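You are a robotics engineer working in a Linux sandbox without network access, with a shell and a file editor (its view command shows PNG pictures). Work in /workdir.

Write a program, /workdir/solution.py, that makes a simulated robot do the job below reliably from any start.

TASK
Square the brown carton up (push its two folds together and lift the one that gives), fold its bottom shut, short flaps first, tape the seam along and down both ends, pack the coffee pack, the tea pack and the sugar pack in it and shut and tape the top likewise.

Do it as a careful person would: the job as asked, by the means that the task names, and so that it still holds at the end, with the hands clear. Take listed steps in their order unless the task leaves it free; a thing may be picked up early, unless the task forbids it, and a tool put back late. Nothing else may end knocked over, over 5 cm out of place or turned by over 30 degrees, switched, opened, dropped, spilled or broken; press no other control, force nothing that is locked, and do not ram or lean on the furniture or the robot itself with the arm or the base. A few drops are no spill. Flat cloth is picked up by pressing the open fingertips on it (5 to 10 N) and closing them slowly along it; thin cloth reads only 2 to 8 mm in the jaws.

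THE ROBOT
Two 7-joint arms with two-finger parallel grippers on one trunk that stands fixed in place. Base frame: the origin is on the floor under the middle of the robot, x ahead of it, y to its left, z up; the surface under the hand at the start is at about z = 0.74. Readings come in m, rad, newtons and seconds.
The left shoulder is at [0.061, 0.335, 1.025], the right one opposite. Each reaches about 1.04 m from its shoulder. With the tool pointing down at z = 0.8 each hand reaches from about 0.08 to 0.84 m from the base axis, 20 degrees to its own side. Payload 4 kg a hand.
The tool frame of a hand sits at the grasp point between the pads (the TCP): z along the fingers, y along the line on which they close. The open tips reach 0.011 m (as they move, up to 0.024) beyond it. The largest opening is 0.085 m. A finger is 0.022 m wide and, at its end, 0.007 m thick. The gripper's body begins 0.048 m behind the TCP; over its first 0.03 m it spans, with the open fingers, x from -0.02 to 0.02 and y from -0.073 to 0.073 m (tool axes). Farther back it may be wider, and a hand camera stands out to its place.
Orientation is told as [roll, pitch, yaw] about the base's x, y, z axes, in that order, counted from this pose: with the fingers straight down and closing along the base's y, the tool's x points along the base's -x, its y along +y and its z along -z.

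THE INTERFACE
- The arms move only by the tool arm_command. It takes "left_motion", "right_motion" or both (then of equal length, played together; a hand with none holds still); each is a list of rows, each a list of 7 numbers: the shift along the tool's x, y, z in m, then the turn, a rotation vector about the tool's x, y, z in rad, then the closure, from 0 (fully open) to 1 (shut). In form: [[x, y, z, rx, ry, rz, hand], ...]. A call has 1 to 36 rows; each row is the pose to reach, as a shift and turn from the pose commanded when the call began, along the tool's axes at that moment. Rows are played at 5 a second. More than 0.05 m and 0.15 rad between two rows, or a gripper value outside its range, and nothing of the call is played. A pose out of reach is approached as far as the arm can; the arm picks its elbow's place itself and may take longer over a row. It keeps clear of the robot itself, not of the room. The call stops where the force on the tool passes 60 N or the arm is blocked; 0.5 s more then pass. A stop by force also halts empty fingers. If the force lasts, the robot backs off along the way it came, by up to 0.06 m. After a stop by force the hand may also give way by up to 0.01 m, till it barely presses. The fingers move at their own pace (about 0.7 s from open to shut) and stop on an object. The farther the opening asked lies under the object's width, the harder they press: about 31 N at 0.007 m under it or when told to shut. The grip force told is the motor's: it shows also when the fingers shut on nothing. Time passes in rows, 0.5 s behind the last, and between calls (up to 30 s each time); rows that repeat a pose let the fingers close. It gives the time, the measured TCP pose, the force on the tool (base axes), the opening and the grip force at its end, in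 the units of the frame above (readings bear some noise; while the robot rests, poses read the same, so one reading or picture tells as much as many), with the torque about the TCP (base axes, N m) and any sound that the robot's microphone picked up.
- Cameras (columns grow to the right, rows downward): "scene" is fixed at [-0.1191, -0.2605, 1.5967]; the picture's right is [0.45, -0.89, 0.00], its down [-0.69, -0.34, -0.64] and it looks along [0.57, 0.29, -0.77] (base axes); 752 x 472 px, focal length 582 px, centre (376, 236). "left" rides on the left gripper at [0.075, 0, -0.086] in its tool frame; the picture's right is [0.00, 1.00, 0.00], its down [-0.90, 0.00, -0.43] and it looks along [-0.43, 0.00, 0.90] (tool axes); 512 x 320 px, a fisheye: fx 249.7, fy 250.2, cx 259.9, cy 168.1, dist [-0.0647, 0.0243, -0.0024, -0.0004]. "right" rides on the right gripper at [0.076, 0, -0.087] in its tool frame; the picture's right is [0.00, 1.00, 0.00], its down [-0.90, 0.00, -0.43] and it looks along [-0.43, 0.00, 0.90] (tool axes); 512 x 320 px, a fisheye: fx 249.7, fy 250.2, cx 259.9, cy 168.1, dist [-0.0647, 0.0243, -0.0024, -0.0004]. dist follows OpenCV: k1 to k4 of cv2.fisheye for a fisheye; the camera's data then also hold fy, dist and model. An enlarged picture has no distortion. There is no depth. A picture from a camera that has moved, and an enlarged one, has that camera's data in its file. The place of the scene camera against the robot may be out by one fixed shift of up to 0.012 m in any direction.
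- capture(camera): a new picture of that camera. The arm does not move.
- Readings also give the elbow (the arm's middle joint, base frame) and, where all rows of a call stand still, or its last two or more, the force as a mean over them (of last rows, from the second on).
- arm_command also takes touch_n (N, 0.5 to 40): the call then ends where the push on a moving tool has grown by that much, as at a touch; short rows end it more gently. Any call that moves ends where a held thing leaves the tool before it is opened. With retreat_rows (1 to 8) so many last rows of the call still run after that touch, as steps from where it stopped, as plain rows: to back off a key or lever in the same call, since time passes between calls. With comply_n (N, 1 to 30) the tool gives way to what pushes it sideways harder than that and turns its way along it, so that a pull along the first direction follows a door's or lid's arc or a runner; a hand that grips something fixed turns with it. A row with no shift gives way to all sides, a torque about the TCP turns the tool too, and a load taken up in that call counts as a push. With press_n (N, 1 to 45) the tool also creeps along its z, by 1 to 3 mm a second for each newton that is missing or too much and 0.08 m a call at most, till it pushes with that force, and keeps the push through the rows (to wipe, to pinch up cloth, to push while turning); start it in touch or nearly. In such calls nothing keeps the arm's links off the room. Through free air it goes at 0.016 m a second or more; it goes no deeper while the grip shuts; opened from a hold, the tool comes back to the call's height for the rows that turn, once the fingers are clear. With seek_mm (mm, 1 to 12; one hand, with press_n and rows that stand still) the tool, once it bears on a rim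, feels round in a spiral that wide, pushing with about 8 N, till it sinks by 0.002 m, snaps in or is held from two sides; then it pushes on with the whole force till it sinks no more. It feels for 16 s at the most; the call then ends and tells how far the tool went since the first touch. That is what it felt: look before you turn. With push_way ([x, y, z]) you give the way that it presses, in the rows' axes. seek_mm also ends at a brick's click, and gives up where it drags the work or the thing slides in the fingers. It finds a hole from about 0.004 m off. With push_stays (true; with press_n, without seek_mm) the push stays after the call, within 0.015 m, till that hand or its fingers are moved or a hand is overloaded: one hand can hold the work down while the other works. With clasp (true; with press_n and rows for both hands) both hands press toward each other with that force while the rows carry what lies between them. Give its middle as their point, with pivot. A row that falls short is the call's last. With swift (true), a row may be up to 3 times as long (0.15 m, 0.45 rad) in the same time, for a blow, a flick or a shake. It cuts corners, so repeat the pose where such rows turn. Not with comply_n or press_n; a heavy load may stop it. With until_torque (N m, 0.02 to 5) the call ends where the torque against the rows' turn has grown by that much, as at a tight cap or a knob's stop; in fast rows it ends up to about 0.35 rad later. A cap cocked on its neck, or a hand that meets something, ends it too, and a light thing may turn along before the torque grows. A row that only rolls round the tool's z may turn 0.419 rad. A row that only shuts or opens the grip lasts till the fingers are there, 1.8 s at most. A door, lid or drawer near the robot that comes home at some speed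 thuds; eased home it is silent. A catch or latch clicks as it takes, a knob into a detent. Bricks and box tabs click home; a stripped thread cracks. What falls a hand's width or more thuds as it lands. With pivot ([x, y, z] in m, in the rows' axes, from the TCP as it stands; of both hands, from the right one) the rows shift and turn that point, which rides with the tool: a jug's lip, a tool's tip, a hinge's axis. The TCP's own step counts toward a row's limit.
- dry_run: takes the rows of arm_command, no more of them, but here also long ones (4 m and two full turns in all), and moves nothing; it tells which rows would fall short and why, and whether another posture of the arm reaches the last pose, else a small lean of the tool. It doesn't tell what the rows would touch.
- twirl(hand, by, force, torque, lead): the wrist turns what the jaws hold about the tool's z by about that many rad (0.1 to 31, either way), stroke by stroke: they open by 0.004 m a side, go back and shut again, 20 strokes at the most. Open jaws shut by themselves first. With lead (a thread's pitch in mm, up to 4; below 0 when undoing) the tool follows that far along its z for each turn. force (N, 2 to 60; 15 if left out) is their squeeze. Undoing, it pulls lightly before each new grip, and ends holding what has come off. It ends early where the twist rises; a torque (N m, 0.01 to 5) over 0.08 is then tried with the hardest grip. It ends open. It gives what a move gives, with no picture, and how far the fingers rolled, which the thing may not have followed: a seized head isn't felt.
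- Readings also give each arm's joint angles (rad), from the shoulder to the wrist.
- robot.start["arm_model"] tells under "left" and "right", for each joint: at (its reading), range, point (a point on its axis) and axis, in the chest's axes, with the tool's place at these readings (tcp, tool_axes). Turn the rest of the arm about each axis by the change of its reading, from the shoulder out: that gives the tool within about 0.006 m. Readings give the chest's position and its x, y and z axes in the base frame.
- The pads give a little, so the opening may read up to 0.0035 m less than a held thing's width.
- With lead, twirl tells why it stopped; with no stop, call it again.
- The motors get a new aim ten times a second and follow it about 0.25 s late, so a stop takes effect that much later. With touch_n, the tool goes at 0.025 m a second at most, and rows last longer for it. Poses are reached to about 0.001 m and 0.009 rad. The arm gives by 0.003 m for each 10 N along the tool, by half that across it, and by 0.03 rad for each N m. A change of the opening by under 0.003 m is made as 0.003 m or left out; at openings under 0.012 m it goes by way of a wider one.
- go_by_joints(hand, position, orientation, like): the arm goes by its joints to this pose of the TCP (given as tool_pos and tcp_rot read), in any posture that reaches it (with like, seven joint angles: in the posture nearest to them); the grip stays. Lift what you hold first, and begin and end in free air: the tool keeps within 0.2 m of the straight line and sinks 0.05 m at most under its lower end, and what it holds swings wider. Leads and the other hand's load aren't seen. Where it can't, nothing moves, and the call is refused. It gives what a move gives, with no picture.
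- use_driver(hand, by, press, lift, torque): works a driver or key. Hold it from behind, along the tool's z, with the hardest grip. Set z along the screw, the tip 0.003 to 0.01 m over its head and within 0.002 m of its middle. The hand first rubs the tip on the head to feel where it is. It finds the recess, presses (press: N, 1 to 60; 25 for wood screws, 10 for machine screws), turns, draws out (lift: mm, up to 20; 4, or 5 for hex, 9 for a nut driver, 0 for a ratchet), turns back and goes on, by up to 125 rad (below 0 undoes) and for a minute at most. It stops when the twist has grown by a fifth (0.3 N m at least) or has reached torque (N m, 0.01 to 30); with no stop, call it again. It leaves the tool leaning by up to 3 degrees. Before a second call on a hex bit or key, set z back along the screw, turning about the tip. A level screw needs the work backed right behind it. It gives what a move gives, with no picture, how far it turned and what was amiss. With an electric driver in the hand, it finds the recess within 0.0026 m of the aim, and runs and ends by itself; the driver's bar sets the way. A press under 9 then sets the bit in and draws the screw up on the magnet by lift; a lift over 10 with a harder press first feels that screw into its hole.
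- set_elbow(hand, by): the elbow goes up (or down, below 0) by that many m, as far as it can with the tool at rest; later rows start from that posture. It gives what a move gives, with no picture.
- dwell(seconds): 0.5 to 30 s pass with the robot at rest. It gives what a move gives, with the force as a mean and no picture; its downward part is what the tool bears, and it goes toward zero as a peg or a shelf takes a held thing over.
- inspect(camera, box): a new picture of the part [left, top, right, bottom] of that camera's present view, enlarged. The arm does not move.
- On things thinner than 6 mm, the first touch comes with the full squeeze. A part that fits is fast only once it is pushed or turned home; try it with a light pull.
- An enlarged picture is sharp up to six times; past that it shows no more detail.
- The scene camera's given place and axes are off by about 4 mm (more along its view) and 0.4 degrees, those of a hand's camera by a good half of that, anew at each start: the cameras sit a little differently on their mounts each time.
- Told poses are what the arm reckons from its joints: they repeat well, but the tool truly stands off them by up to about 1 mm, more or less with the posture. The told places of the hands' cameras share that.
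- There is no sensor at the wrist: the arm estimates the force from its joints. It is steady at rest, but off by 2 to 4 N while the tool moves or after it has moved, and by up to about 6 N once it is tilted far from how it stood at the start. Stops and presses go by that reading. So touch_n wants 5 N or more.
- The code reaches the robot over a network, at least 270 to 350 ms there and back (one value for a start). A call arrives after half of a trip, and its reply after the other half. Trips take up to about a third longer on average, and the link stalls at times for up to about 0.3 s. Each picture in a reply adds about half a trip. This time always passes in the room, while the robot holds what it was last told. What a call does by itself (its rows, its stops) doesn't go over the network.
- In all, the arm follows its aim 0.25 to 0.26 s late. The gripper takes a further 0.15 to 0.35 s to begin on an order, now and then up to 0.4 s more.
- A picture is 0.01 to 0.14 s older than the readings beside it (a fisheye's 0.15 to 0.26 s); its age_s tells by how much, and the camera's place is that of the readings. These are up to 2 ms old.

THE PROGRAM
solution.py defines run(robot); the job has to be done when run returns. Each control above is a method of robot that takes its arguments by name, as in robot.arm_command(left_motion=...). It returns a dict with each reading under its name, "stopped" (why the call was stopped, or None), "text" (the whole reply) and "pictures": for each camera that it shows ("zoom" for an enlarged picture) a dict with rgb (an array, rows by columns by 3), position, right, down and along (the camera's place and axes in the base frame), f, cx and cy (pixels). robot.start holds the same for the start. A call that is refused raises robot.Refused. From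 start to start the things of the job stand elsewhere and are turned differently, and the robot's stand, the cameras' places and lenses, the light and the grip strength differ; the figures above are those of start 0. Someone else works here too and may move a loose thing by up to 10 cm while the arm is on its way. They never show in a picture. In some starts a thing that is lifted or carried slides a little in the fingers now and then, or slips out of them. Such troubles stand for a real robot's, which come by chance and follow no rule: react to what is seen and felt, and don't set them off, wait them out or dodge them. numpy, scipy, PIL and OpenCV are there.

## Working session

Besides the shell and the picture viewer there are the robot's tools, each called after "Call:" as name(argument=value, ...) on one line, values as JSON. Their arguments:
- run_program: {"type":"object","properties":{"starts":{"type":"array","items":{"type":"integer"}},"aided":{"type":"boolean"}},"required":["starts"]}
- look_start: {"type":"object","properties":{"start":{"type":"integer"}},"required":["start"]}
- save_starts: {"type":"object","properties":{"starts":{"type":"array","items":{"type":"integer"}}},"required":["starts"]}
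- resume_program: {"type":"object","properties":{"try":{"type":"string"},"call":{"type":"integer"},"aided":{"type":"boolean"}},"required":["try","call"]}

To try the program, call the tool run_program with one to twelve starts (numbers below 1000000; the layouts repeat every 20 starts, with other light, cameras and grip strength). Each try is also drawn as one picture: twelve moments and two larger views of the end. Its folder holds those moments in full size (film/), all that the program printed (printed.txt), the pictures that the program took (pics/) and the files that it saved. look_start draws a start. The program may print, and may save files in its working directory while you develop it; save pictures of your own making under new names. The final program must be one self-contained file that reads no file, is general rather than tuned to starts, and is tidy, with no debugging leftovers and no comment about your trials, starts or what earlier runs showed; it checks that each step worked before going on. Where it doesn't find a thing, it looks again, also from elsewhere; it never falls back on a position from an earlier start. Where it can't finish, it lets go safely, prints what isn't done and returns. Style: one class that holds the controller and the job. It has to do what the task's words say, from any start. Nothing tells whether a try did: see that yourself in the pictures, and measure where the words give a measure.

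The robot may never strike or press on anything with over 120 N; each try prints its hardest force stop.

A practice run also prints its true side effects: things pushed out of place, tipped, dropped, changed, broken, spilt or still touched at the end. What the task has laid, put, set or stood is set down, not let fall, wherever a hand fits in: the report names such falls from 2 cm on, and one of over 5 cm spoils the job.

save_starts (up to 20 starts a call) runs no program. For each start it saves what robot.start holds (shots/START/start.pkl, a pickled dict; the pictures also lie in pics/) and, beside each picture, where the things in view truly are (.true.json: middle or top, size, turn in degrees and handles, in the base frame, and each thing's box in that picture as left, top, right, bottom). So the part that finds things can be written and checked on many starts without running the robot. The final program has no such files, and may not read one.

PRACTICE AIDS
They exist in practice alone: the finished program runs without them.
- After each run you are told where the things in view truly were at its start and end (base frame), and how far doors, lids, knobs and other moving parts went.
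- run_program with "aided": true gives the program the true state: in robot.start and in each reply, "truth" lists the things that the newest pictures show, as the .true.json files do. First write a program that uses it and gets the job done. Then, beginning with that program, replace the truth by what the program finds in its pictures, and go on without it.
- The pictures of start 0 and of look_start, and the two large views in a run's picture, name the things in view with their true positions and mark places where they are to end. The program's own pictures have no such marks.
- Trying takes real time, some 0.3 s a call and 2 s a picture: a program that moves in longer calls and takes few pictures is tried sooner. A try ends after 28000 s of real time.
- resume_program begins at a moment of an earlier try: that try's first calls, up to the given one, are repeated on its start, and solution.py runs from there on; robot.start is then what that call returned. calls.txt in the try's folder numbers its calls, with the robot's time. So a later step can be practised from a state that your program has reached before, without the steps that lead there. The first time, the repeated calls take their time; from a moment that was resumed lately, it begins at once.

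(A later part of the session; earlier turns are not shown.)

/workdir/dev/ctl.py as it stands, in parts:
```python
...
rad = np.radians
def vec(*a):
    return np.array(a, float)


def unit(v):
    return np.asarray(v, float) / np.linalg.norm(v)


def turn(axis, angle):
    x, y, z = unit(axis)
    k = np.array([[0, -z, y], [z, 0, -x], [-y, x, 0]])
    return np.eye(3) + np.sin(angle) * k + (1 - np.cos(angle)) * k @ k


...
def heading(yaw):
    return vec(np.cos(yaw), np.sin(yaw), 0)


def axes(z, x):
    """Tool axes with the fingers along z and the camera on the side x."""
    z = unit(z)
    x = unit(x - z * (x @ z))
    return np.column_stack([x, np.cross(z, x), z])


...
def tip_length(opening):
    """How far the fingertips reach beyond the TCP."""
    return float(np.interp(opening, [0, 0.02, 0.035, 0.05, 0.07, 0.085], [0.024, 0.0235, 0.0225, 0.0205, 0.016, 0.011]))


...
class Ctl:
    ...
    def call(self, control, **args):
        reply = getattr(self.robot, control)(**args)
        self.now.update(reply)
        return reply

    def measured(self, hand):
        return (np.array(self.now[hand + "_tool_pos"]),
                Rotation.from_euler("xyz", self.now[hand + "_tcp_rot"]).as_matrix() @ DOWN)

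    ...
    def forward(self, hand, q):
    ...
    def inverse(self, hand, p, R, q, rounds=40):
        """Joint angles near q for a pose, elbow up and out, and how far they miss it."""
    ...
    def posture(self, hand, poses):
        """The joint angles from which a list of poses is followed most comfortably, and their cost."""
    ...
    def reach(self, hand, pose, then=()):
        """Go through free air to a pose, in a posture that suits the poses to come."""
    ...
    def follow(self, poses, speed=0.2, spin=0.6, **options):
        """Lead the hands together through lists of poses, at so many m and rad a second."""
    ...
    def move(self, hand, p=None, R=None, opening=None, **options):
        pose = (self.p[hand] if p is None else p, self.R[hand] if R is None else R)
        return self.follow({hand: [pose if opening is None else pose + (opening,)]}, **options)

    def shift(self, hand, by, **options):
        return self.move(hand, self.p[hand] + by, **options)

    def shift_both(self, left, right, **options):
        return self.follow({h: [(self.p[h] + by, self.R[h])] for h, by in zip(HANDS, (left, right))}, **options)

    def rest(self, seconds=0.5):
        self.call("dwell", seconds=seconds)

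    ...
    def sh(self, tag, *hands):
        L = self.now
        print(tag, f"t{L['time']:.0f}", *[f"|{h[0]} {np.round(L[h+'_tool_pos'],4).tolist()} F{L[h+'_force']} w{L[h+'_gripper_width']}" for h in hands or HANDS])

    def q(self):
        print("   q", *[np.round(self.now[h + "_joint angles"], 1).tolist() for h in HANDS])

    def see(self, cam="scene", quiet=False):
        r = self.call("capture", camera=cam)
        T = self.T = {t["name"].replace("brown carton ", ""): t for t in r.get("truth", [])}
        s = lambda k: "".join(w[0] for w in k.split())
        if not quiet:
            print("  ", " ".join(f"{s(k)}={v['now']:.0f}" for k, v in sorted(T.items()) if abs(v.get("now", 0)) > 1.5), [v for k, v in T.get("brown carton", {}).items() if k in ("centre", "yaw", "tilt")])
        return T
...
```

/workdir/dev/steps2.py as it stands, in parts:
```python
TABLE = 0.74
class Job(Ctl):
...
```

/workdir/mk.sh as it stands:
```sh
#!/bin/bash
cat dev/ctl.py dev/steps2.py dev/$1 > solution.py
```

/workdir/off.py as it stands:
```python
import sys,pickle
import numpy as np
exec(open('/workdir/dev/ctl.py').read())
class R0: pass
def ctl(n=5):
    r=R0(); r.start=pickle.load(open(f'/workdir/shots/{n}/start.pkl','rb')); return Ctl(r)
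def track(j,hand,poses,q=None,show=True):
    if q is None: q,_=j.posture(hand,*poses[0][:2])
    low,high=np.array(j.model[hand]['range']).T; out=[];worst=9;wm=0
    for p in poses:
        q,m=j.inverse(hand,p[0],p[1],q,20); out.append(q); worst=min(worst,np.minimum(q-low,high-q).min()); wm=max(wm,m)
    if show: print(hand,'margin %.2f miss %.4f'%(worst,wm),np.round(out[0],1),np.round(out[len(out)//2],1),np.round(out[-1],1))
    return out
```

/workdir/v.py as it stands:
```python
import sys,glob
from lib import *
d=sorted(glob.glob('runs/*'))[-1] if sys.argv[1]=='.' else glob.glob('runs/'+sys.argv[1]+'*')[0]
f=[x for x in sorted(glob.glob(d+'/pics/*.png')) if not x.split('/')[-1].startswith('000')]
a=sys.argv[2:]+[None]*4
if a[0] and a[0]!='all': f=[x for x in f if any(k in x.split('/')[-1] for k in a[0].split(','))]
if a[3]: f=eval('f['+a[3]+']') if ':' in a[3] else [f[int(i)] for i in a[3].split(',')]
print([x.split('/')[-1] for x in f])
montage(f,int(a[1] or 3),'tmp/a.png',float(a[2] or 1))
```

View /workdir/tmp/a.png

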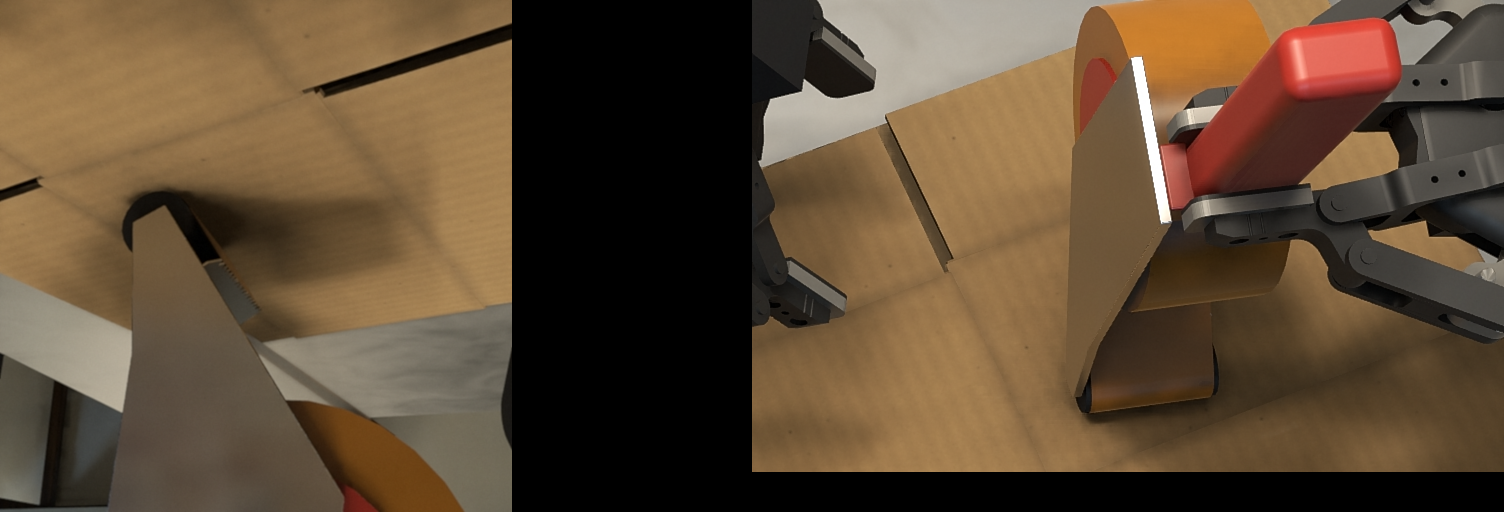

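```bash
cd /workdir && cat >> dev/steps2.py <<'EOF'

    def zoom(self, cam, P, half=0.09):
        c = self.call("capture", camera=cam)["pictures"][cam]
        d = P - np.array(c["position"]); z = d @ c["along"]
        u, v, r = c["cx"] + c["f"] * (d @ c["right"]) / z, c["cy"] + c["f"] * (d @ c["down"]) / z, c["f"] * half / z
        self.call("inspect", camera=cam, box=[max(0, int(u - 1.4 * r)), max(0, int(v - r)), int(u + 1.4 * r), int(v + r)])

    def gun_pose(self, roller, lean, d=-X, sag=4):
        a = rad(lean)
        x, y = -Z * np.cos(a) - d * np.sin(a), d * np.cos(a) - Z * np.sin(a)
        G = np.column_stack([x, y, np.cross(x, y)])
        return roller - G @ vec(0.1825, 0.0325, 0.004), G @ turn(Y, rad(sag))
EOF
cat > dev/r.py <<'EOF'
def run(robot):
    j=Job(robot)
    c=vec(0.4505,0.017,0); top=TABLE+0.1765
    j.rest(6)
    j.shift_both(vec(0,0.02,0.05),vec(0,-0.02,0.05),speed=0.05); j.shift_both(vec(0,0.03,0.05),vec(0,-0.15,0.05)); j.see()
    lean=rad(25); R=axes(-Z*np.cos(lean)+X*np.sin(lean),-X)
    hold=lambda x,z:(c+x*X+(top+z)*Z-0.011*R[:,0]-tip_length(0.06)*R[:,2],R,0.06)
    j.reach('left',hold(-0.05,0.09)); j.move('left',*hold(-0.05,0.004),speed=0.05); j.sh('hold','left'); j.see()
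    j.move('left',*hold(-0.05,-0.003),speed=0.05); j.sh('hold','left'); j.see()
    j.move('left',*hold(-0.05,-0.007),speed=0.05); j.sh('hold','left'); j.see()
    G=vec(0.364+0.052,-0.425,0.773); Rg=axes(-Z,X)
    start=lambda gap,z:j.gun_pose(c+(0.1035+0.012+gap)*X+(top+z)*Z,0)
    j.reach('right',(G+0.15*Z,Rg,0.05),[(G,Rg),start(0.03,-0.05)])
    j.move('right',G,speed=0.1); j.move('right',opening=0); j.sh('grip','right')
    j.move('right',G+0.25*Z,speed=0.1)
    p,R=start(0.03,0.0)
    j.move('right',p-0.25*Y,R); j.q(); j.move('right',p); j.move('right',*start(0.02,-0.05),speed=0.1); j.sh('ready'); j.q()
    j.zoom('scene',c+top*Z+0.1*X,0.15)
EOF
./mk.sh r.py
```

```text
(no output)
```

Call:
resume_program(try="019_start5", call=132, aided=true)

```text
start 5: the program ran to its end; ended at 351 s after 22 calls; force stops 0; side effects: carton back bottom is still touched; carton front bottom is still touched; tape gun is still touched; picture: runs/020_start5/film.png
truly, at the start (base frame, m): brown carton middle [0.446, -0.056, 0.742], turned -76.0 degrees; coffee pack middle [0.324, 0.219, 0.76], turned 125.0 degrees; brown carton inside top [0.403, -0.067, 0.813], turned -76.0 degrees; tea pack middle [0.453, 0.131, 0.759], turned -40.0 degrees; sugar pack middle [0.668, 0.156, 0.756], turned 117.0 degrees; brown carton back wall middle [0.48, -0.191, 0.751], turned to 178.0 degrees (shut 90.0, open 0.0); brown carton back top flap middle [0.564, -0.17, 0.751], turned to 0.0 degrees (shut 90.0, open 0.0); brown carton back bottom flap middle [0.396, -0.212, 0.751], turned to 0.0 degrees (shut 90.0, open 0.0); brown carton front top flap middle [0.53, -0.035, 0.742], turned to 0.0 degrees (shut 90.0, open 0.0); carton leaflet middle [0.766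, -0.149, 0.873], turned -92.0 degrees; brown carton left wall middle [0.438, -0.026, 0.748], turned to 2.0 degrees (shut 90.0, open 0.0); red tape gun middle [0.457, -0.407, 0.769], turned 0.0 degrees; brown carton left top flap middle [0.518, -0.006, 0.748], turned to 0.0 degrees (shut 90.0, open 0.0); brown carton front bottom flap middle [0.362, -0.077, 0.742], turned to 0.0 degrees (shut 90.0, open 0.0); brown carton left bottom flap middle [0.359, -0.047, 0.748], turned to 0.0 degrees (shut 90.0, open 0.0); serving board middle [0.48, 0.465, 0.748], turned -90.0 degrees
truly, at the end (base frame, m): brown carton middle [0.454, 0.089, 0.861], turned 180.0 degrees; coffee pack middle [0.324, 0.219, 0.76], turned 125.0 degrees; tea pack middle [0.76, 0.201, 0.759], turned 0.0 degrees; sugar pack middle [0.668, 0.156, 0.756], turned 117.0 degrees; brown carton right bottom flap middle [0.384, 0.016, 0.907], turned to 91.5 degrees (shut 90.0, open 0.0); brown carton back bottom flap middle [0.447, -0.019, 0.913], turned to 88.3 degrees (shut 90.0, open 0.0); brown carton front bottom flap middle [0.454, 0.053, 0.913], turned to 89.0 degrees (shut 90.0, open 0.0); red tape gun middle [0.636, 0.017, 1.005], turned 89.0 degrees; brown carton right wall middle [0.348, 0.018, 0.861], turned to 87.2 degrees (shut 90.0, open 0.0); brown carton back wall middle [0.447, -0.055, 0.861], turned to 92.8 degrees (shut 90.0, open 0.0); brown carton left bottom flap middle [0.516, 0.018, 0.907], turned to 91.9 degrees (shut 90.0, open 0.0); brown carton left wall middle [0.552, 0.017, 0.861], turned to 87.2 degrees (shut 90.0, open 0.0); brown carton right top flap middle [0.348, 0.018, 0.779], turned to -0.0 degrees (shut 90.0, open 0.0); brown carton back top flap middle [0.447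, -0.054, 0.775], turned to 0.8 degrees (shut 90.0, open 0.0); brown carton front top flap middle [0.454, 0.088, 0.775], turned to 0.8 degrees (shut 90.0, open 0.0); brown carton left top flap middle [0.552, 0.017, 0.779], turned to 0.0 degrees (shut 90.0, open 0.0)
truly, parts that move: brown carton back wall turns from 90 (shut) to 0 (open) degrees: 178 at the start, 91.7 to 178 on the way, 92.8 at the end; brown carton back top flap turns from 90 (shut) to 0 (open) degrees: 0 at the start, 0 to 0.9 on the way, 0.8 at the end; brown carton back bottom flap turns from 90 (shut) to 0 (open) degrees: 0 at the start, 0 to 88.3 on the way, 88.3 at the end; brown carton front top flap turns from 90 (shut) to 0 (open) degrees: 0 at the start, 0 to 0.8 on the way, 0.8 at the end; brown carton left wall turns from 90 (shut) to 0 (open) degrees: 2 at the start, 2 to 88.3 on the way, 87.2 at the end; brown carton left top flap turns from 90 (shut) to 0 (open) degrees: 0 at the start, 0 to 0 on the way, 0 at the end; brown carton front bottom flap turns from 90 (shut) to 0 (open) degrees: 0 at the start, -0.1 to 89 on the way, 89 at the end; brown carton left bottom flap turns from 90 (shut) to 0 (open) degrees: 0 at the start, 0 to 92.1 on the way, 91.9 at the end
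   bbf=49 bw=93 fbf=49 lbf=92 lw=87 rbf=92 rw=87 [[0.454, 0.089, 0.861], 180.0, 90]
reach left [ 0.9  0.2 -0.   1.8  0.5  0.9  1.9] 0.05 
hold t322 |l [0.4033, 0.0158, 0.9458] F[1.1, 1.8, 7.5] w0.0609
   bbf=75 bw=93 fbf=76 lbf=92 lw=87 rbf=92 rw=87 [[0.454, 0.089, 0.861], 180.0, 90]
hold t324 |l [0.4033, 0.016, 0.9395] F[2.3, 1.2, 8.6] w0.0615
   bbf=82 bw=93 fbf=83 lbf=92 lw=87 rbf=92 rw=87 [[0.454, 0.089, 0.861], 180.0, 90]
hold t325 |l [0.4032, 0.0159, 0.9361] F[2.1, 1.1, 9.5] w0.0615
   bbf=87 bw=93 fbf=88 lbf=92 lw=87 rbf=92 rw=87 [[0.454, 0.089, 0.861], 180.0, 90]
reach right [-0.2  0.3  0.1  1.9 -0.   0.9  0.3] 0.17 
grip t337 |r [0.416, -0.4249, 0.7731] F[1.9, -0.4, 0.0] w0.0221
   q [1.0, 0.3, -0.0, 1.9, 0.6, 0.7, 1.7] [-0.5, 0.9, -0.2, 1.2, -1.2, 1.7, -1.0]
ready t350 |l [0.403, 0.0158, 0.9352] F[2.0, 0.9, 8.4] w0.0615 |r [0.6187, 0.0129, 1.0491] F[1.7, 1.7, -4.8] w0.0221
   q [1.0, 0.3, -0.0, 1.9, 0.6, 0.7, 1.7] [-0.1, 0.9, -0.4, 1.4, -1.4, 1.3, -0.8]
```

```bash
cd /workdir && tail -1 runs/020_start5/calls.txt; python3 v.py . all 2 0.9 -2:
```

```text
154 350.7 s inspect
['193_scene.png', '194_zoom.png']
```

View /workdir/tmp/a.png

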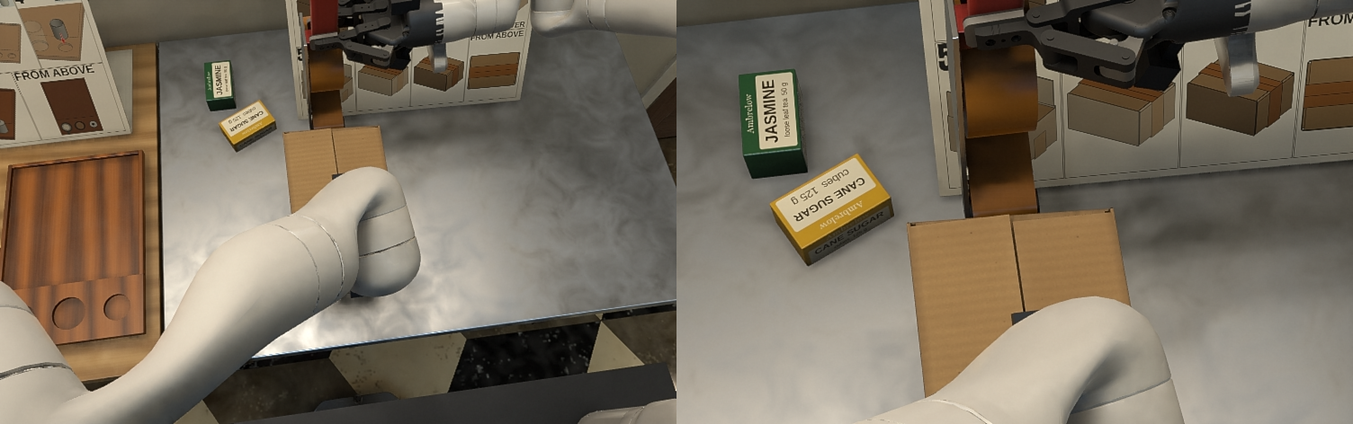

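```bash
cd /workdir
cat > dev/r.py <<'EOF'
def run(robot):
    j=Job(robot)
    c=vec(0.4505,0.017,0); top=TABLE+0.1765
    j.shift('left',-0.003*Z)
    g=lambda x,z,lean=0:j.gun_pose(c+x*X+(top+z)*Z,lean)
    for gap in (0.004,0,-0.004,-0.008):
        j.move('right',*g(0.1155+gap,-0.05),speed=0.02); j.sh(gap)
    j.see()
    j.move('right',*g(0.1075,-0.004),speed=0.03); j.sh('up')
    j.follow({'right':[g(0.1035+0.004*np.cos(a),0.009*np.sin(a)) for a in np.linspace(0,np.pi/2,4)]+[g(0.09,0.009)]},speed=0.02); j.sh('corner')
    j.move('right',*g(0.04,0.009),speed=0.03); j.sh('top'); j.see()
    j.zoom('scene',c+top*Z+0.1*X,0.12)
    j.shift('left',vec(-0.02,0,0.06)); j.shift('left',vec(-0.0,0.2,0.02))
    j.zoom('scene',c+top*Z,0.12)
    j.move('right',*g(-0.06,0.009),speed=0.03); j.sh('top'); j.see()
    j.zoom('scene',c+top*Z,0.12)
EOF
./mk.sh r.py
```

```text
(no output)
```

Call:
resume_program(try="020_start5", call=154, aided=true)

```text
start 5: the program ran to its end; ended at 377 s after 20 calls; force stops 0; side effects: tape gun is still touched; picture: runs/021_start5/film.png
truly, at the start (base frame, m): brown carton middle [0.446, -0.056, 0.742], turned -76.0 degrees; coffee pack middle [0.324, 0.219, 0.76], turned 125.0 degrees; brown carton inside top [0.403, -0.067, 0.813], turned -76.0 degrees; tea pack middle [0.453, 0.131, 0.759], turned -40.0 degrees; sugar pack middle [0.668, 0.156, 0.756], turned 117.0 degrees; brown carton back wall middle [0.48, -0.191, 0.751], turned to 178.0 degrees (shut 90.0, open 0.0); brown carton back top flap middle [0.564, -0.17, 0.751], turned to 0.0 degrees (shut 90.0, open 0.0); brown carton back bottom flap middle [0.396, -0.212, 0.751], turned to 0.0 degrees (shut 90.0, open 0.0); brown carton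 front top flap middle [0.53, -0.035, 0.742], turned to 0.0 degrees (shut 90.0, open 0.0); carton leaflet middle [0.766, -0.149, 0.873], turned -92.0 degrees; brown carton left wall middle [0.438, -0.026, 0.748], turned to 2.0 degrees (shut 90.0, open 0.0); red tape gun middle [0.457, -0.407, 0.769], turned 0.0 degrees; brown carton left top flap middle [0.518, -0.006, 0.748], turned to 0.0 degrees (shut 90.0, open 0.0); brown carton front bottom flap middle [0.362, -0.077, 0.742], turned to 0.0 degrees (shut 90.0, open 0.0); brown carton left bottom flap middle [0.359, -0.047, 0.748], turned to 0.0 degrees (shut 90.0, open 0.0); serving board middle [0.48, 0.465, 0.748], turned -90.0 degrees
truly, at the end (base frame, m): brown carton middle [0.267, 0.084, 0.861], turned -177.0 degrees; coffee pack middle [0.324, 0.219, 0.76], turned 125.0 degrees; brown carton inside top [0.271, 0.013, 0.906], turned -177.0 degrees; tea pack middle [0.76, 0.201, 0.759], turned 0.0 degrees; sugar pack middle [0.668, 0.156, 0.756], turned 117.0 degrees; red tape gun middle [0.439, 0.018, 1.056], turned 110.0 degrees; brown carton left bottom flap middle [0.334, 0.018, 0.907], turned to 91.6 degrees (shut 90.0, open 0.0); brown carton front bottom flap middle [0.269, 0.049, 0.912], turned to 90.4 degrees (shut 90.0, open 0.0); brown carton left wall middle [0.37, 0.018, 0.861], turned to 87.3 degrees (shut 90.0, open 0.0); brown carton back bottom flap middle [0.267, -0.024, 0.912], turned to 90.4 degrees (shut 90.0, open 0.0); brown carton front top flap middle [0.267, 0.084, 0.775], turned to 0.4 degrees (shut 90.0, open 0.0); brown carton right bottom flap middle [0.202, 0.007, 0.907], turned to 91.2 degrees (shut 90.0, open 0.0); brown carton back wall middle [0.269, -0.059, 0.861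], turned to 92.7 degrees (shut 90.0, open 0.0); brown carton right wall middle [0.166, 0.007, 0.861], turned to 87.3 degrees (shut 90.0, open 0.0); serving board middle [0.48, 0.465, 0.748], turned -90.0 degrees; brown carton right top flap middle [0.167, 0.007, 0.779], turned to 0.8 degrees (shut 90.0, open 0.0)
truly, parts that move: brown carton back wall turns from 90 (shut) to 0 (open) degrees: 178 at the start, 92.7 to 178 on the way, 92.7 at the end; brown carton back top flap turns from 90 (shut) to 0 (open) degrees: 0 at the start, 0 to 1.4 on the way, 1.4 at the end; brown carton back bottom flap turns from 90 (shut) to 0 (open) degrees: 0 at the start, 0 to 90.4 on the way, 90.4 at the end; brown carton front top flap turns from 90 (shut) to 0 (open) degrees: 0 at the start, 0 to 0.8 on the way, 0.4 at the end; brown carton left wall turns from 90 (shut) to 0 (open) degrees: 2 at the start, 2 to 87.3 on the way, 87.3 at the end; brown carton left top flap turns from 90 (shut) to 0 (open) degrees: 0 at the start, 0 to 0 on the way, 0 at the end; brown carton front bottom flap turns from 90 (shut) to 0 (open) degrees: 0 at the start, 0 to 90.4 on the way, 90.4 at the end; brown carton left bottom flap turns from 90 (shut) to 0 (open) degrees: 0 at the start, 0 to 92 on the way, 91.6 at the end
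0.004 t354 |l [0.4035, 0.0159, 0.9339] F[1.0, 1.5, 11.0] w0.0619 |r [0.6019, 0.0129, 1.0491] F[3.5, 0.9, -5.8] w0.0221
0 t355 |l [0.4035, 0.0159, 0.9339] F[1.0, 1.5, 10.8] w0.0619 |r [0.5985, 0.013, 1.0487] F[5.1, 1.2, -4.6] w0.0221
-0.004 t356 |l [0.4035, 0.016, 0.9339] F[0.8, 1.6, 11.1] w0.0619 |r [0.5954, 0.0125, 1.0499] F[6.1, -0.1, -6.6] w0.0221
-0.008 t357 |l [0.4033, 0.016, 0.9338] F[0.5, 1.7, 11.0] w0.0619 |r [0.5925, 0.0125, 1.0501] F[8.6, -0.2, -4.9] w0.0224
   bbf=90 bw=93 fbf=90 lbf=92 lw=87 [[0.453, 0.089, 0.861], 180.0, 90]
   ! heard: rip, rip
up t360 |l [0.403, 0.0162, 0.9337] F[-0.3, 2.2, 11.2] w0.0619 |r [0.5919, 0.0122, 1.0951] F[5.8, 0.6, -6.2] w0.0224
   ! heard: rip
corner t362 |l [0.403, 0.016, 0.9337] F[0.3, 2.0, 10.8] w0.0619 |r [0.576, 0.0125, 1.1125] F[9.8, -0.2, 1.1] w0.0228
top t365 |l [0.403, 0.016, 0.9337] F[0.4, 1.9, 10.4] w0.0619 |r [0.526, 0.0125, 1.1156] F[12.3, -0.2, 6.2] w0.0289
   bbf=90 bw=93 fbf=90 lbf=92 lw=87 [[0.453, 0.089, 0.861], -180.0, 90]
   ! heard: snap
top t376 |l [0.3828, 0.2167, 1.0084] F[1.5, 1.4, -0.6] w0.0629 |r [0.4231, 0.0132, 1.1087] F[3.4, 0.0, -5.1] w0.0221
   bbf=90 bw=93 fbf=90 lbf=92 lw=87 rbf=91 rw=87 [[0.267, 0.084, 0.861], -177.0, 90]
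```

```bash
cd /workdir && python3 v.py . zoom 3 0.7
```

```text
['197_zoom.png', '210_zoom.png', '214_zoom.png', '218_zoom.png']
```

View /workdir/tmp/a.png

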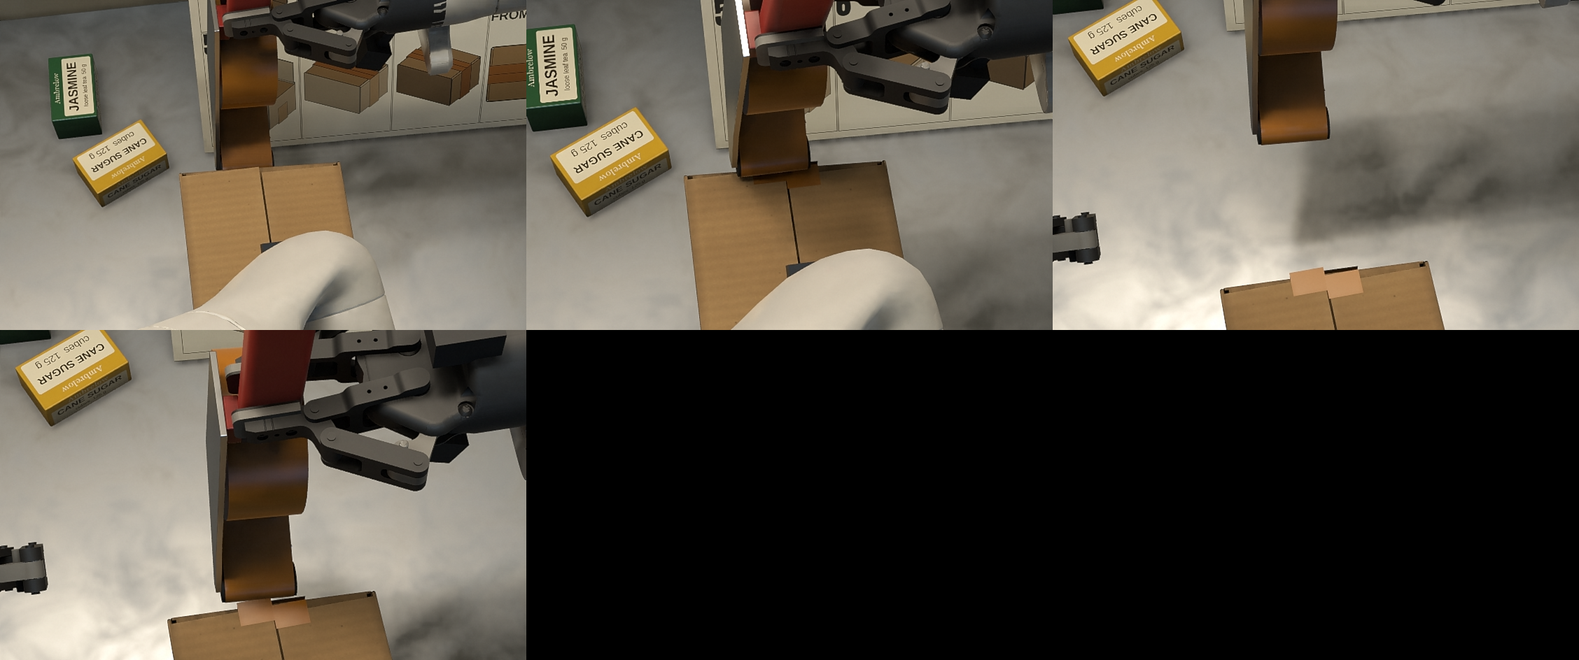

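```bash
cd /workdir
sed -i 's/G @ vec(0.1825, 0.0325, 0.004)/G @ vec(0.186, 0.0325, 0.004)/' dev/steps2.py
cat > dev/r.py <<'EOF'
def run(robot):
    j=Job(robot)
    c=vec(0.4505,0.017,0); top=TABLE+0.1755
    j.shift('left',-0.005*Z)
    g=lambda x,z,lean=0:j.gun_pose(c+x*X+(top+z)*Z,lean)
    def st(tag):
        j.rest(0.5); L=j.now; p,R=j.measured('right')
        print(tag,np.round((p-j.p['right'])*1000,1).tolist(),L['right_force'],L['right_ft_torque'][1],L['right_gripper_width'],'L',L['left_force'])
    j.move('right',*g(0.125,-0.05),speed=0.02); st('free')
    j.move('right',*g(0.111,-0.05),speed=0.02); st('on')
    for z in (-0.035,-0.02,-0.005):
        j.move('right',*g(0.111,z),speed=0.02); st(z)
    j.move('right',*g(0.108,0.006),speed=0.02); st('c1')
    j.move('right',*g(0.102,0.011),speed=0.02); st('c2')
    for x in (0.092,0.082,0.072):
        j.move('right',*g(x,0.011),speed=0.02); st(x)
    for lean in (-10,-20,-30):
        j.move('right',*g(0.072,0.011,lean),speed=0.04); st(('lean',lean))
    for x in (0.06,0.05,0.04,0.03):
        j.move('right',*g(x,0.011,-30),speed=0.02); st(x)
    j.zoom('scene',c+top*Z+0.1*X,0.12)
EOF
./mk.sh r.py
```

```text
(no output)
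```

Call:
resume_program(try="020_start5", call=154)

```text
start 5: the program ran to its end; ended at 401 s after 37 calls; force stops 0; side effects: carton back bottom is still touched; carton front bottom is still touched; tape gun is still touched; picture: runs/022_start5/film.png
truly, at the start (base frame, m): brown carton middle [0.446, -0.056, 0.742], turned -76.0 degrees; coffee pack middle [0.324, 0.219, 0.76], turned 125.0 degrees; brown carton inside top [0.403, -0.067, 0.813], turned -76.0 degrees; tea pack middle [0.453, 0.131, 0.759], turned -40.0 degrees; sugar pack middle [0.668, 0.156, 0.756], turned 117.0 degrees; brown carton back wall middle [0.48, -0.191, 0.751], turned to 178.0 degrees (shut 90.0, open 0.0); brown carton back top flap middle [0.564, -0.17, 0.751], turned to 0.0 degrees (shut 90.0, open 0.0); brown carton back bottom flap middle [0.396, -0.212, 0.751], turned to 0.0 degrees (shut 90.0, open 0.0); brown carton front top flap middle [0.53, -0.035, 0.742], turned to 0.0 degrees (shut 90.0, open 0.0); carton leaflet middle [0.766, -0.149, 0.873], turned -92.0 degrees; brown carton left wall middle [0.438, -0.026, 0.748], turned to 2.0 degrees (shut 90.0, open 0.0); red tape gun middle [0.457, -0.407, 0.769], turned 0.0 degrees; brown carton left top flap middle [0.518, -0.006, 0.748], turned to 0.0 degrees (shut 90.0, open 0.0); brown carton front bottom flap middle [0.362, -0.077, 0.742], turned to 0.0 degrees (shut 90.0, open 0.0); brown carton left bottom flap middle [0.359, -0.047, 0.748], turned to 0.0 degrees (shut 90.0, open 0.0); serving board middle [0.48, 0.465, 0.748], turned -90.0 degrees
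truly, at the end (base frame, m): brown carton middle [0.453, 0.088, 0.861], turned 180.0 degrees; coffee pack middle [0.324, 0.219, 0.76], turned 125.0 degrees; brown carton inside top [0.453, 0.016, 0.906], turned 180.0 degrees; tea pack middle [0.76, 0.201, 0.759], turned 0.0 degrees; sugar pack middle [0.668, 0.156, 0.756], turned 117.0 degrees; brown carton right bottom flap middle [0.384, 0.015, 0.907], turned to 91.5 degrees (shut 90.0, open 0.0); brown carton back bottom flap middle [0.447, -0.02, 0.912], turned to 90.4 degrees (shut 90.0, open 0.0); brown carton front bottom flap middle [0.453, 0.052, 0.912], turned to 90.4 degrees (shut 90.0, open 0.0); red tape gun middle [0.592, 0.018, 1.022], turned 174.0 degrees; brown carton right wall middle [0.348, 0.017, 0.861], turned to 87.3 degrees (shut 90.0, open 0.0); brown carton back wall middle [0.446, -0.056, 0.861], turned to 92.7 degrees (shut 90.0, open 0.0); brown carton left bottom flap middle [0.516, 0.018, 0.907], turned to 91.9 degrees (shut 90.0, open 0.0); brown carton right top flap middle [0.348, 0.017, 0.779], turned to -0.0 degrees (shut 90.0, open 0.0); brown carton left wall middle [0.552, 0.016, 0.861], turned to 87.3 degrees (shut 90.0, open 0.0); carton leaflet middle [0.766, -0.149, 0.873], turned -92.0 degrees
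truly, parts that move: brown carton back wall turns from 90 (shut) to 0 (open) degrees: 178 at the start, 92.7 to 178 on the way, 92.7 at the end; brown carton back top flap turns from 90 (shut) to 0 (open) degrees: 0 at the start, 0 to 0 on the way, 0 at the end; brown carton back bottom flap turns from 90 (shut) to 0 (open) degrees: 0 at the start, 0 to 90.4 on the way, 90.4 at the end; brown carton front top flap turns from 90 (shut) to 0 (open) degrees: 0 at the start, 0 to 0 on the way, 0 at the end; brown carton left wall turns from 90 (shut) to 0 (open) degrees: 2 at the start, 2 to 87.3 on the way, 87.3 at the end; brown carton left top flap turns from 90 (shut) to 0 (open) degrees: 0 at the start, 0 to 0 on the way, 0 at the end; brown carton front bottom flap turns from 90 (shut) to 0 (open) degrees: 0 at the start, 0 to 90.4 on the way, 90.4 at the end; brown carton left bottom flap turns from 90 (shut) to 0 (open) degrees: 0 at the start, 0 to 91.9 on the way, 91.9 at the end
free [-0.4, 0.4, -0.2] [2.8, 2.0, -3.8] 0.18 0.0221 L [1.3, 2.0, 14.3]
on [1.1, -0.8, 0.9] [6.9, 2.5, -4.7] -0.46 0.0221 L [1.1, 2.0, 14.2]
-0.035 [1.1, -0.9, 0.3] [5.0, 0.3, -6.9] -0.24 0.0221 L [1.0, 2.0, 14.3]
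-0.02 [1.3, -0.8, 0.2] [4.4, 0.2, -6.2] -0.4 0.0221 L [1.0, 2.0, 14.2]
-0.005 [1.0, -0.7, -0.1] [5.3, 1.0, -6.5] -0.33 0.0221 L [0.9, 2.0, 14.2]
c1 [-0.5, -0.3, 0.5] [4.8, 1.3, -3.6] -0.17 0.0221 L [1.0, 2.0, 14.2]
c2 [-0.5, -0.1, 0.9] [3.2, 1.1, -3.3] 0.38 0.0221 L [1.2, 1.9, 14.0]
   ! heard: rip
0.092 [-0.4, 0.1, 1.7] [2.8, 1.3, 2.6] 0.3 0.0221 L [1.4, 1.8, 14.0]
   ! heard: rip
0.082 [0.1, 0.1, 1.6] [4.0, 1.0, 2.3] 0.33 0.0221 L [1.4, 1.7, 13.9]
0.072 [-0.7, 0.4, 1.7] [2.8, -0.5, 1.9] 0.28 0.0221 L [1.4, 1.8, 13.9]
   ! heard: rip
('lean', -10) [-0.7, -0.3, 0.7] [0.3, 1.0, -1.9] 0.32 0.0221 L [1.3, 1.7, 14.0]
   ! heard: rip
('lean', -20) [-0.9, -0.1, 0.7] [1.3, -0.8, 0.1] 0.62 0.0221 L [1.3, 1.6, 13.9]
('lean', -30) [-1.1, -0.1, 0.2] [2.0, 0.5, 0.2] 0.41 0.0221 L [1.2, 1.6, 13.9]
0.06 [-0.5, 0.1, 0.4] [2.3, 1.7, -1.3] 0.54 0.0221 L [1.2, 1.6, 14.0]
0.05 [-0.5, 0.3, 0.3] [2.9, 0.7, -3.0] 0.49 0.0221 L [1.2, 1.7, 14.0]
0.04 [-0.7, -0.1, 0.5] [4.0, -0.4, -1.8] 0.33 0.0221 L [1.1, 1.6, 13.9]
0.03 [-0.7, -0.3, 0.3] [2.9, 0.7, -3.5] 0.43 0.0221 L [1.2, 1.6, 13.9]
```

```bash
cd /workdir && python3 v.py . zoom 1 0.7 -1:
```

```text
['237_zoom.png']
```

View /workdir/tmp/a.png

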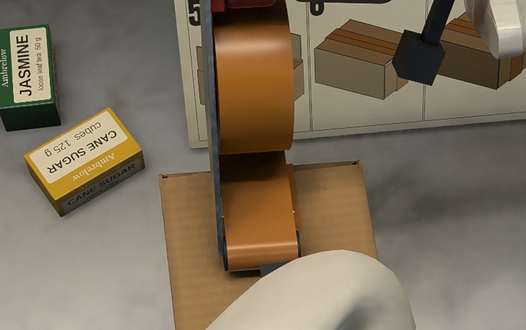

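```bash
cd /workdir
cat > tmp/t2.py <<'EOF'
from off import *
import itertools
from multiprocessing import Pool
j=ctl()
def path(c,top,psi,beta):
    d=-heading(rad(psi)); out=[]
    for s,z,lean in [(-0.135,-0.055,5),(-0.115,0.012,5),(-0.04,0.012,15),(0.04,0.012,40),(0.1,0.012,58),(0.115,-0.06,58),(0.13,-0.06,38)]:
        a=rad(lean); x,y=-Z*np.cos(a)-d*np.sin(a), d*np.cos(a)-Z*np.sin(a)
        G=np.column_stack([x,y,np.cross(x,y)])
        p=c+s*d+(top+z)*Z-G@vec(0.186,0.0325,0.004)
        out.append((p,G@turn(Y,rad(beta)),G))
    return out
def seg(a,b,n=6): return [a+(b-a)*t for t in np.linspace(0,1,n)]
def leaf(P,foot):
    a=vec(foot,0.74); b=vec(foot+0.096,1.005); q=P[[0,2]]; t=np.clip((q-a)@(b-a)/((b-a)@(b-a)),0,1); e=q-(a+t*(b-a))
    s=np.linalg.norm(e)
    return -s if (0<t<1 and e[0]>0) else s
def ev(a):
    foot,back,cy,psi,beta=a; c=vec(foot-back,cy,0); res=[9,9,9,0]
    for top in (0.916,0.848):
        P=path(c,top,psi,beta); q,cost=j.posture('right',P)
        low,high=np.array(j.model['right']['range']).T
        for p,R,G in P:
            q,m=j.inverse('right',p,R,q,25); _,_,pts,_=j.forward('right',q)
            res[0]=min(res[0],np.minimum(q-low,high-q).min()); res[3]=max(res[3],m)
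            balls=[(x,0.055) for x in seg(p-0.1*R[:,2],pts[5])+seg(pts[5],pts[3])]+[(p+G@vec(0.079,-0.0265,0),0.058),(p+G@vec(-0.11,0,0),0.02),(p+R@vec(0.076,0,-0.087),0.04)]
            res[1]=min(res[1],min(leaf(x,foot)-r for x,r in balls))
            own=seg(vec(0.06,-0.33,0.74),pts[1])+seg(pts[1],pts[1]+(pts[3]-pts[1])*0.6)
            res[2]=min(res[2],min(np.linalg.norm(x-o)-r-0.055 for x,r in balls[:6]+balls[-3:] for o in own))
    return a,res
if __name__=='__main__':
    A=[(f,b,cy,psi,beta) for f,b in ((0.6,0.22),(0.6,0.27),(0.8,0.22),(0.8,0.29)) for cy in (-0.15,-0.03,0.08) for psi in (0,15,30,45,60) for beta in (0,20,40)]
    with Pool() as p: R=p.map(ev,A)
    for a,r in R:
        if r[3]<0.002 and r[0]>0.03 and r[1]>-0.01 and r[2]>0.0: print(a,np.round(r[:3],2))
EOF
nproc; time ./t tmp/t2.py
```

```text
2
(0.6, 0.22, -0.15, 45, 40) [0.25 0.07 0.01]
(0.6, 0.22, -0.15, 60, 20) [0.04 0.02 0.02]
(0.6, 0.22, -0.15, 60, 40) [0.1  0.08 0.06]
(0.6, 0.22, -0.03, 45, 20) [0.26 0.02 0.02]
(0.6, 0.22, -0.03, 45, 40) [0.04 0.07 0.02]
(0.6, 0.22, -0.03, 60, 20) [0.04 0.02 0.04]
(0.6, 0.22, -0.03, 60, 40) [0.09 0.08 0.06]
(0.6, 0.22, 0.08, 45, 20) [0.15 0.02 0.1 ]
(0.6, 0.27, -0.15, 60, 40) [0.21 0.13 0.03]
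(0.6, 0.27, -0.03, 60, 20) [0.19 0.04 0.  ]
(0.6, 0.27, -0.03, 60, 40) [0.24 0.13 0.02]
(0.6, 0.27, 0.08, 60, 20) [0.15 0.04 0.07]
(0.6, 0.27, 0.08, 60, 40) [0.12 0.13 0.07]
(0.8, 0.22, -0.15, 0, 0) [0.18 0.03 0.11]
(0.8, 0.22, -0.03, 0, 0) [0.08 0.03 0.09]
(0.8, 0.22, 0.08, 0, 0) [0.14 0.03 0.1 ]
(0.8, 0.29, -0.15, 15, 0) [0.3  0.09 0.07]
(0.8, 0.29, -0.15, 15, 20) [0.1  0.1  0.07]
(0.8, 0.29, -0.15, 30, 40) [0.04 0.12 0.07]
(0.8, 0.29, -0.03, 15, 0) [0.17 0.09 0.11]
(0.8, 0.29, 0.08, 15, 0) [0.16 0.09 0.11]
real	0m51.060s
user	1m31.631s
sys	0m0.226s
```

```bash
cd /workdir && tail -1 runs/022_start5/calls.txt; cat > dev/r.py <<'EOF'
def run(robot):
    j=Job(robot)
    c=vec(0.4505,0.017,0); top=TABLE+0.1755
    g=lambda x,z,lean=0:j.gun_pose(c+x*X+(top+z)*Z,lean)
    def st(tag):
        L=j.now; p,R=j.measured('right')
        print(tag,np.round((p-j.p['right'])*1000,1).tolist(),L['right_force'],L['right_gripper_width'])
    j.shift('left',vec(-0.02,0,0.06)); j.shift('left',vec(-0.0,0.2,0.02))
    P=c+top*Z+0.02*X; eye=P+vec(0,0.17,0.04); al=unit(P-eye); R=axes(al,Z)@turn(Y,rad(25.5)); 
    j.reach('left',(eye-R@vec(0.075,0,-0.086),R,0.085))
    look=lambda: j.call('inspect',camera='left',box=[160,70,360,270])
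    j.move('right',*g(0.02,0.0105,-30),speed=0.02); st('on'); look()
    j.move('right',*g(0.02,0.03,-20),speed=0.02); st('lift'); look()
    j.move('right',*g(-0.01,0.03,-20),speed=0.02); st('draw'); look(); j.see()
    j.move('right',*g(-0.01,0.0105,-30),speed=0.02); st('down'); look()
    for lean in (-36,-42,-48,-54,-60):
        j.move('right',*g(-0.01,0.0105,lean),speed=0.04); st(lean)
        if lean==-48: look()
    j.move('right',*g(-0.01,0.04,-40),speed=0.03); st('off'); look()
    j.zoom('scene',c+top*Z+0.03*X,0.12)
EOF
./mk.sh r.py
```

```text
191 401.1 s inspect
```

Call:
resume_program(try="022_start5", call=191)

```text
start 5: the program crashed; ended at 406 s after 3 calls; force stops 0; side effects: tape gun is still touched; picture: runs/023_start5/film.png
truly, at the start (base frame, m): brown carton middle [0.446, -0.056, 0.742], turned -76.0 degrees; coffee pack middle [0.324, 0.219, 0.76], turned 125.0 degrees; brown carton inside top [0.403, -0.067, 0.813], turned -76.0 degrees; tea pack middle [0.453, 0.131, 0.759], turned -40.0 degrees; sugar pack middle [0.668, 0.156, 0.756], turned 117.0 degrees; brown carton back wall middle [0.48, -0.191, 0.751], turned to 178.0 degrees (shut 90.0, open 0.0); brown carton back top flap middle [0.564, -0.17, 0.751], turned to 0.0 degrees (shut 90.0, open 0.0); brown carton back bottom flap middle [0.396, -0.212, 0.751], turned to 0.0 degrees (shut 90.0, open 0.0); brown carton front top flap middle [0.53, -0.035, 0.742], turned to 0.0 degrees (shut 90.0, open 0.0); carton leaflet middle [0.766, -0.149, 0.873], turned -92.0 degrees; brown carton left wall middle [0.438, -0.026, 0.748], turned to 2.0 degrees (shut 90.0, open 0.0); red tape gun middle [0.457, -0.407, 0.769], turned 0.0 degrees; brown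 carton left top flap middle [0.518, -0.006, 0.748], turned to 0.0 degrees (shut 90.0, open 0.0); brown carton front bottom flap middle [0.362, -0.077, 0.742], turned to 0.0 degrees (shut 90.0, open 0.0); brown carton left bottom flap middle [0.359, -0.047, 0.748], turned to 0.0 degrees (shut 90.0, open 0.0); serving board middle [0.48, 0.465, 0.748], turned -90.0 degrees
truly, at the end (base frame, m): brown carton middle [0.452, 0.089, 0.861], turned 180.0 degrees; coffee pack middle [0.324, 0.219, 0.76], turned 125.0 degrees; brown carton inside top [0.452, 0.017, 0.906], turned 180.0 degrees; tea pack middle [0.76, 0.201, 0.759], turned 0.0 degrees; sugar pack middle [0.668, 0.156, 0.756], turned 117.0 degrees; red tape gun middle [0.593, 0.018, 1.022], turned 174.0 degrees; brown carton left bottom flap middle [0.515, 0.018, 0.907], turned to 91.9 degrees (shut 90.0, open 0.0); brown carton front bottom flap middle [0.452, 0.053, 0.912], turned to 90.3 degrees (shut 90.0, open 0.0); brown carton left wall middle [0.55, 0.016, 0.861], turned to 87.3 degrees (shut 90.0, open 0.0); brown carton right bottom flap middle [0.382, 0.016, 0.907], turned to 91.5 degrees (shut 90.0, open 0.0); brown carton back bottom flap middle [0.445, -0.019, 0.912], turned to 90.4 degrees (shut 90.0, open 0.0); brown carton right wall middle [0.347, 0.018, 0.861], turned to 87.3 degrees (shut 90.0, open 0.0); brown carton back wall middle [0.445, -0.055, 0.861], turned to 92.7 degrees (shut 90.0, open 0.0); brown carton right top flap middle [0.347, 0.018, 0.779], turned to -0.0 degrees (shut 90.0, open 0.0); carton leaflet middle [0.766, -0.149, 0.873], turned -92.0 degrees; serving board middle [0.48, 0.465, 0.748], turned -90.0 degrees
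truly, parts that move: brown carton back wall turns from 90 (shut) to 0 (open) degrees: 178 at the start, 92.7 to 178 on the way, 92.7 at the end; brown carton back top flap turns from 90 (shut) to 0 (open) degrees: 0 at the start, 0 to 0 on the way, 0 at the end; brown carton back bottom flap turns from 90 (shut) to 0 (open) degrees: 0 at the start, 0 to 90.4 on the way, 90.4 at the end; brown carton front top flap turns from 90 (shut) to 0 (open) degrees: 0 at the start, 0 to 0 on the way, 0 at the end; brown carton left wall turns from 90 (shut) to 0 (open) degrees: 2 at the start, 2 to 87.3 on the way, 87.3 at the end; brown carton left top flap turns from 90 (shut) to 0 (open) degrees: 0 at the start, 0 to 0 on the way, 0 at the end; brown carton front bottom flap turns from 90 (shut) to 0 (open) degrees: 0 at the start, 0 to 90.4 on the way, 90.3 at the end; brown carton left bottom flap turns from 90 (shut) to 0 (open) degrees: 0 at the start, 0 to 91.9 on the way, 91.9 at the end
Traceback (most recent call last):
  File "solution.py", line 300, in run
    j.reach('left',(eye-R@vec(0.075,0,-0.086),R,0.085))
    ~~~~~~~^^^^^^^^^^^^^^^^^^^^^^^^^^^^^^^^^^^^^^^^^^^^
  File "solution.py", line 132, in reach
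    reply = self.call("go_by_joints", hand=hand, position=p.tolist(), like=q.tolist(),
  File "solution.py", line 66, in call
    reply = getattr(self.robot, control)(**args)
Refused: it found no way there; nothing moved
```

```bash
cd /workdir && python3 v.py . zoom 4 0.6 -7:
```

```text
['238_zoom.png']
```

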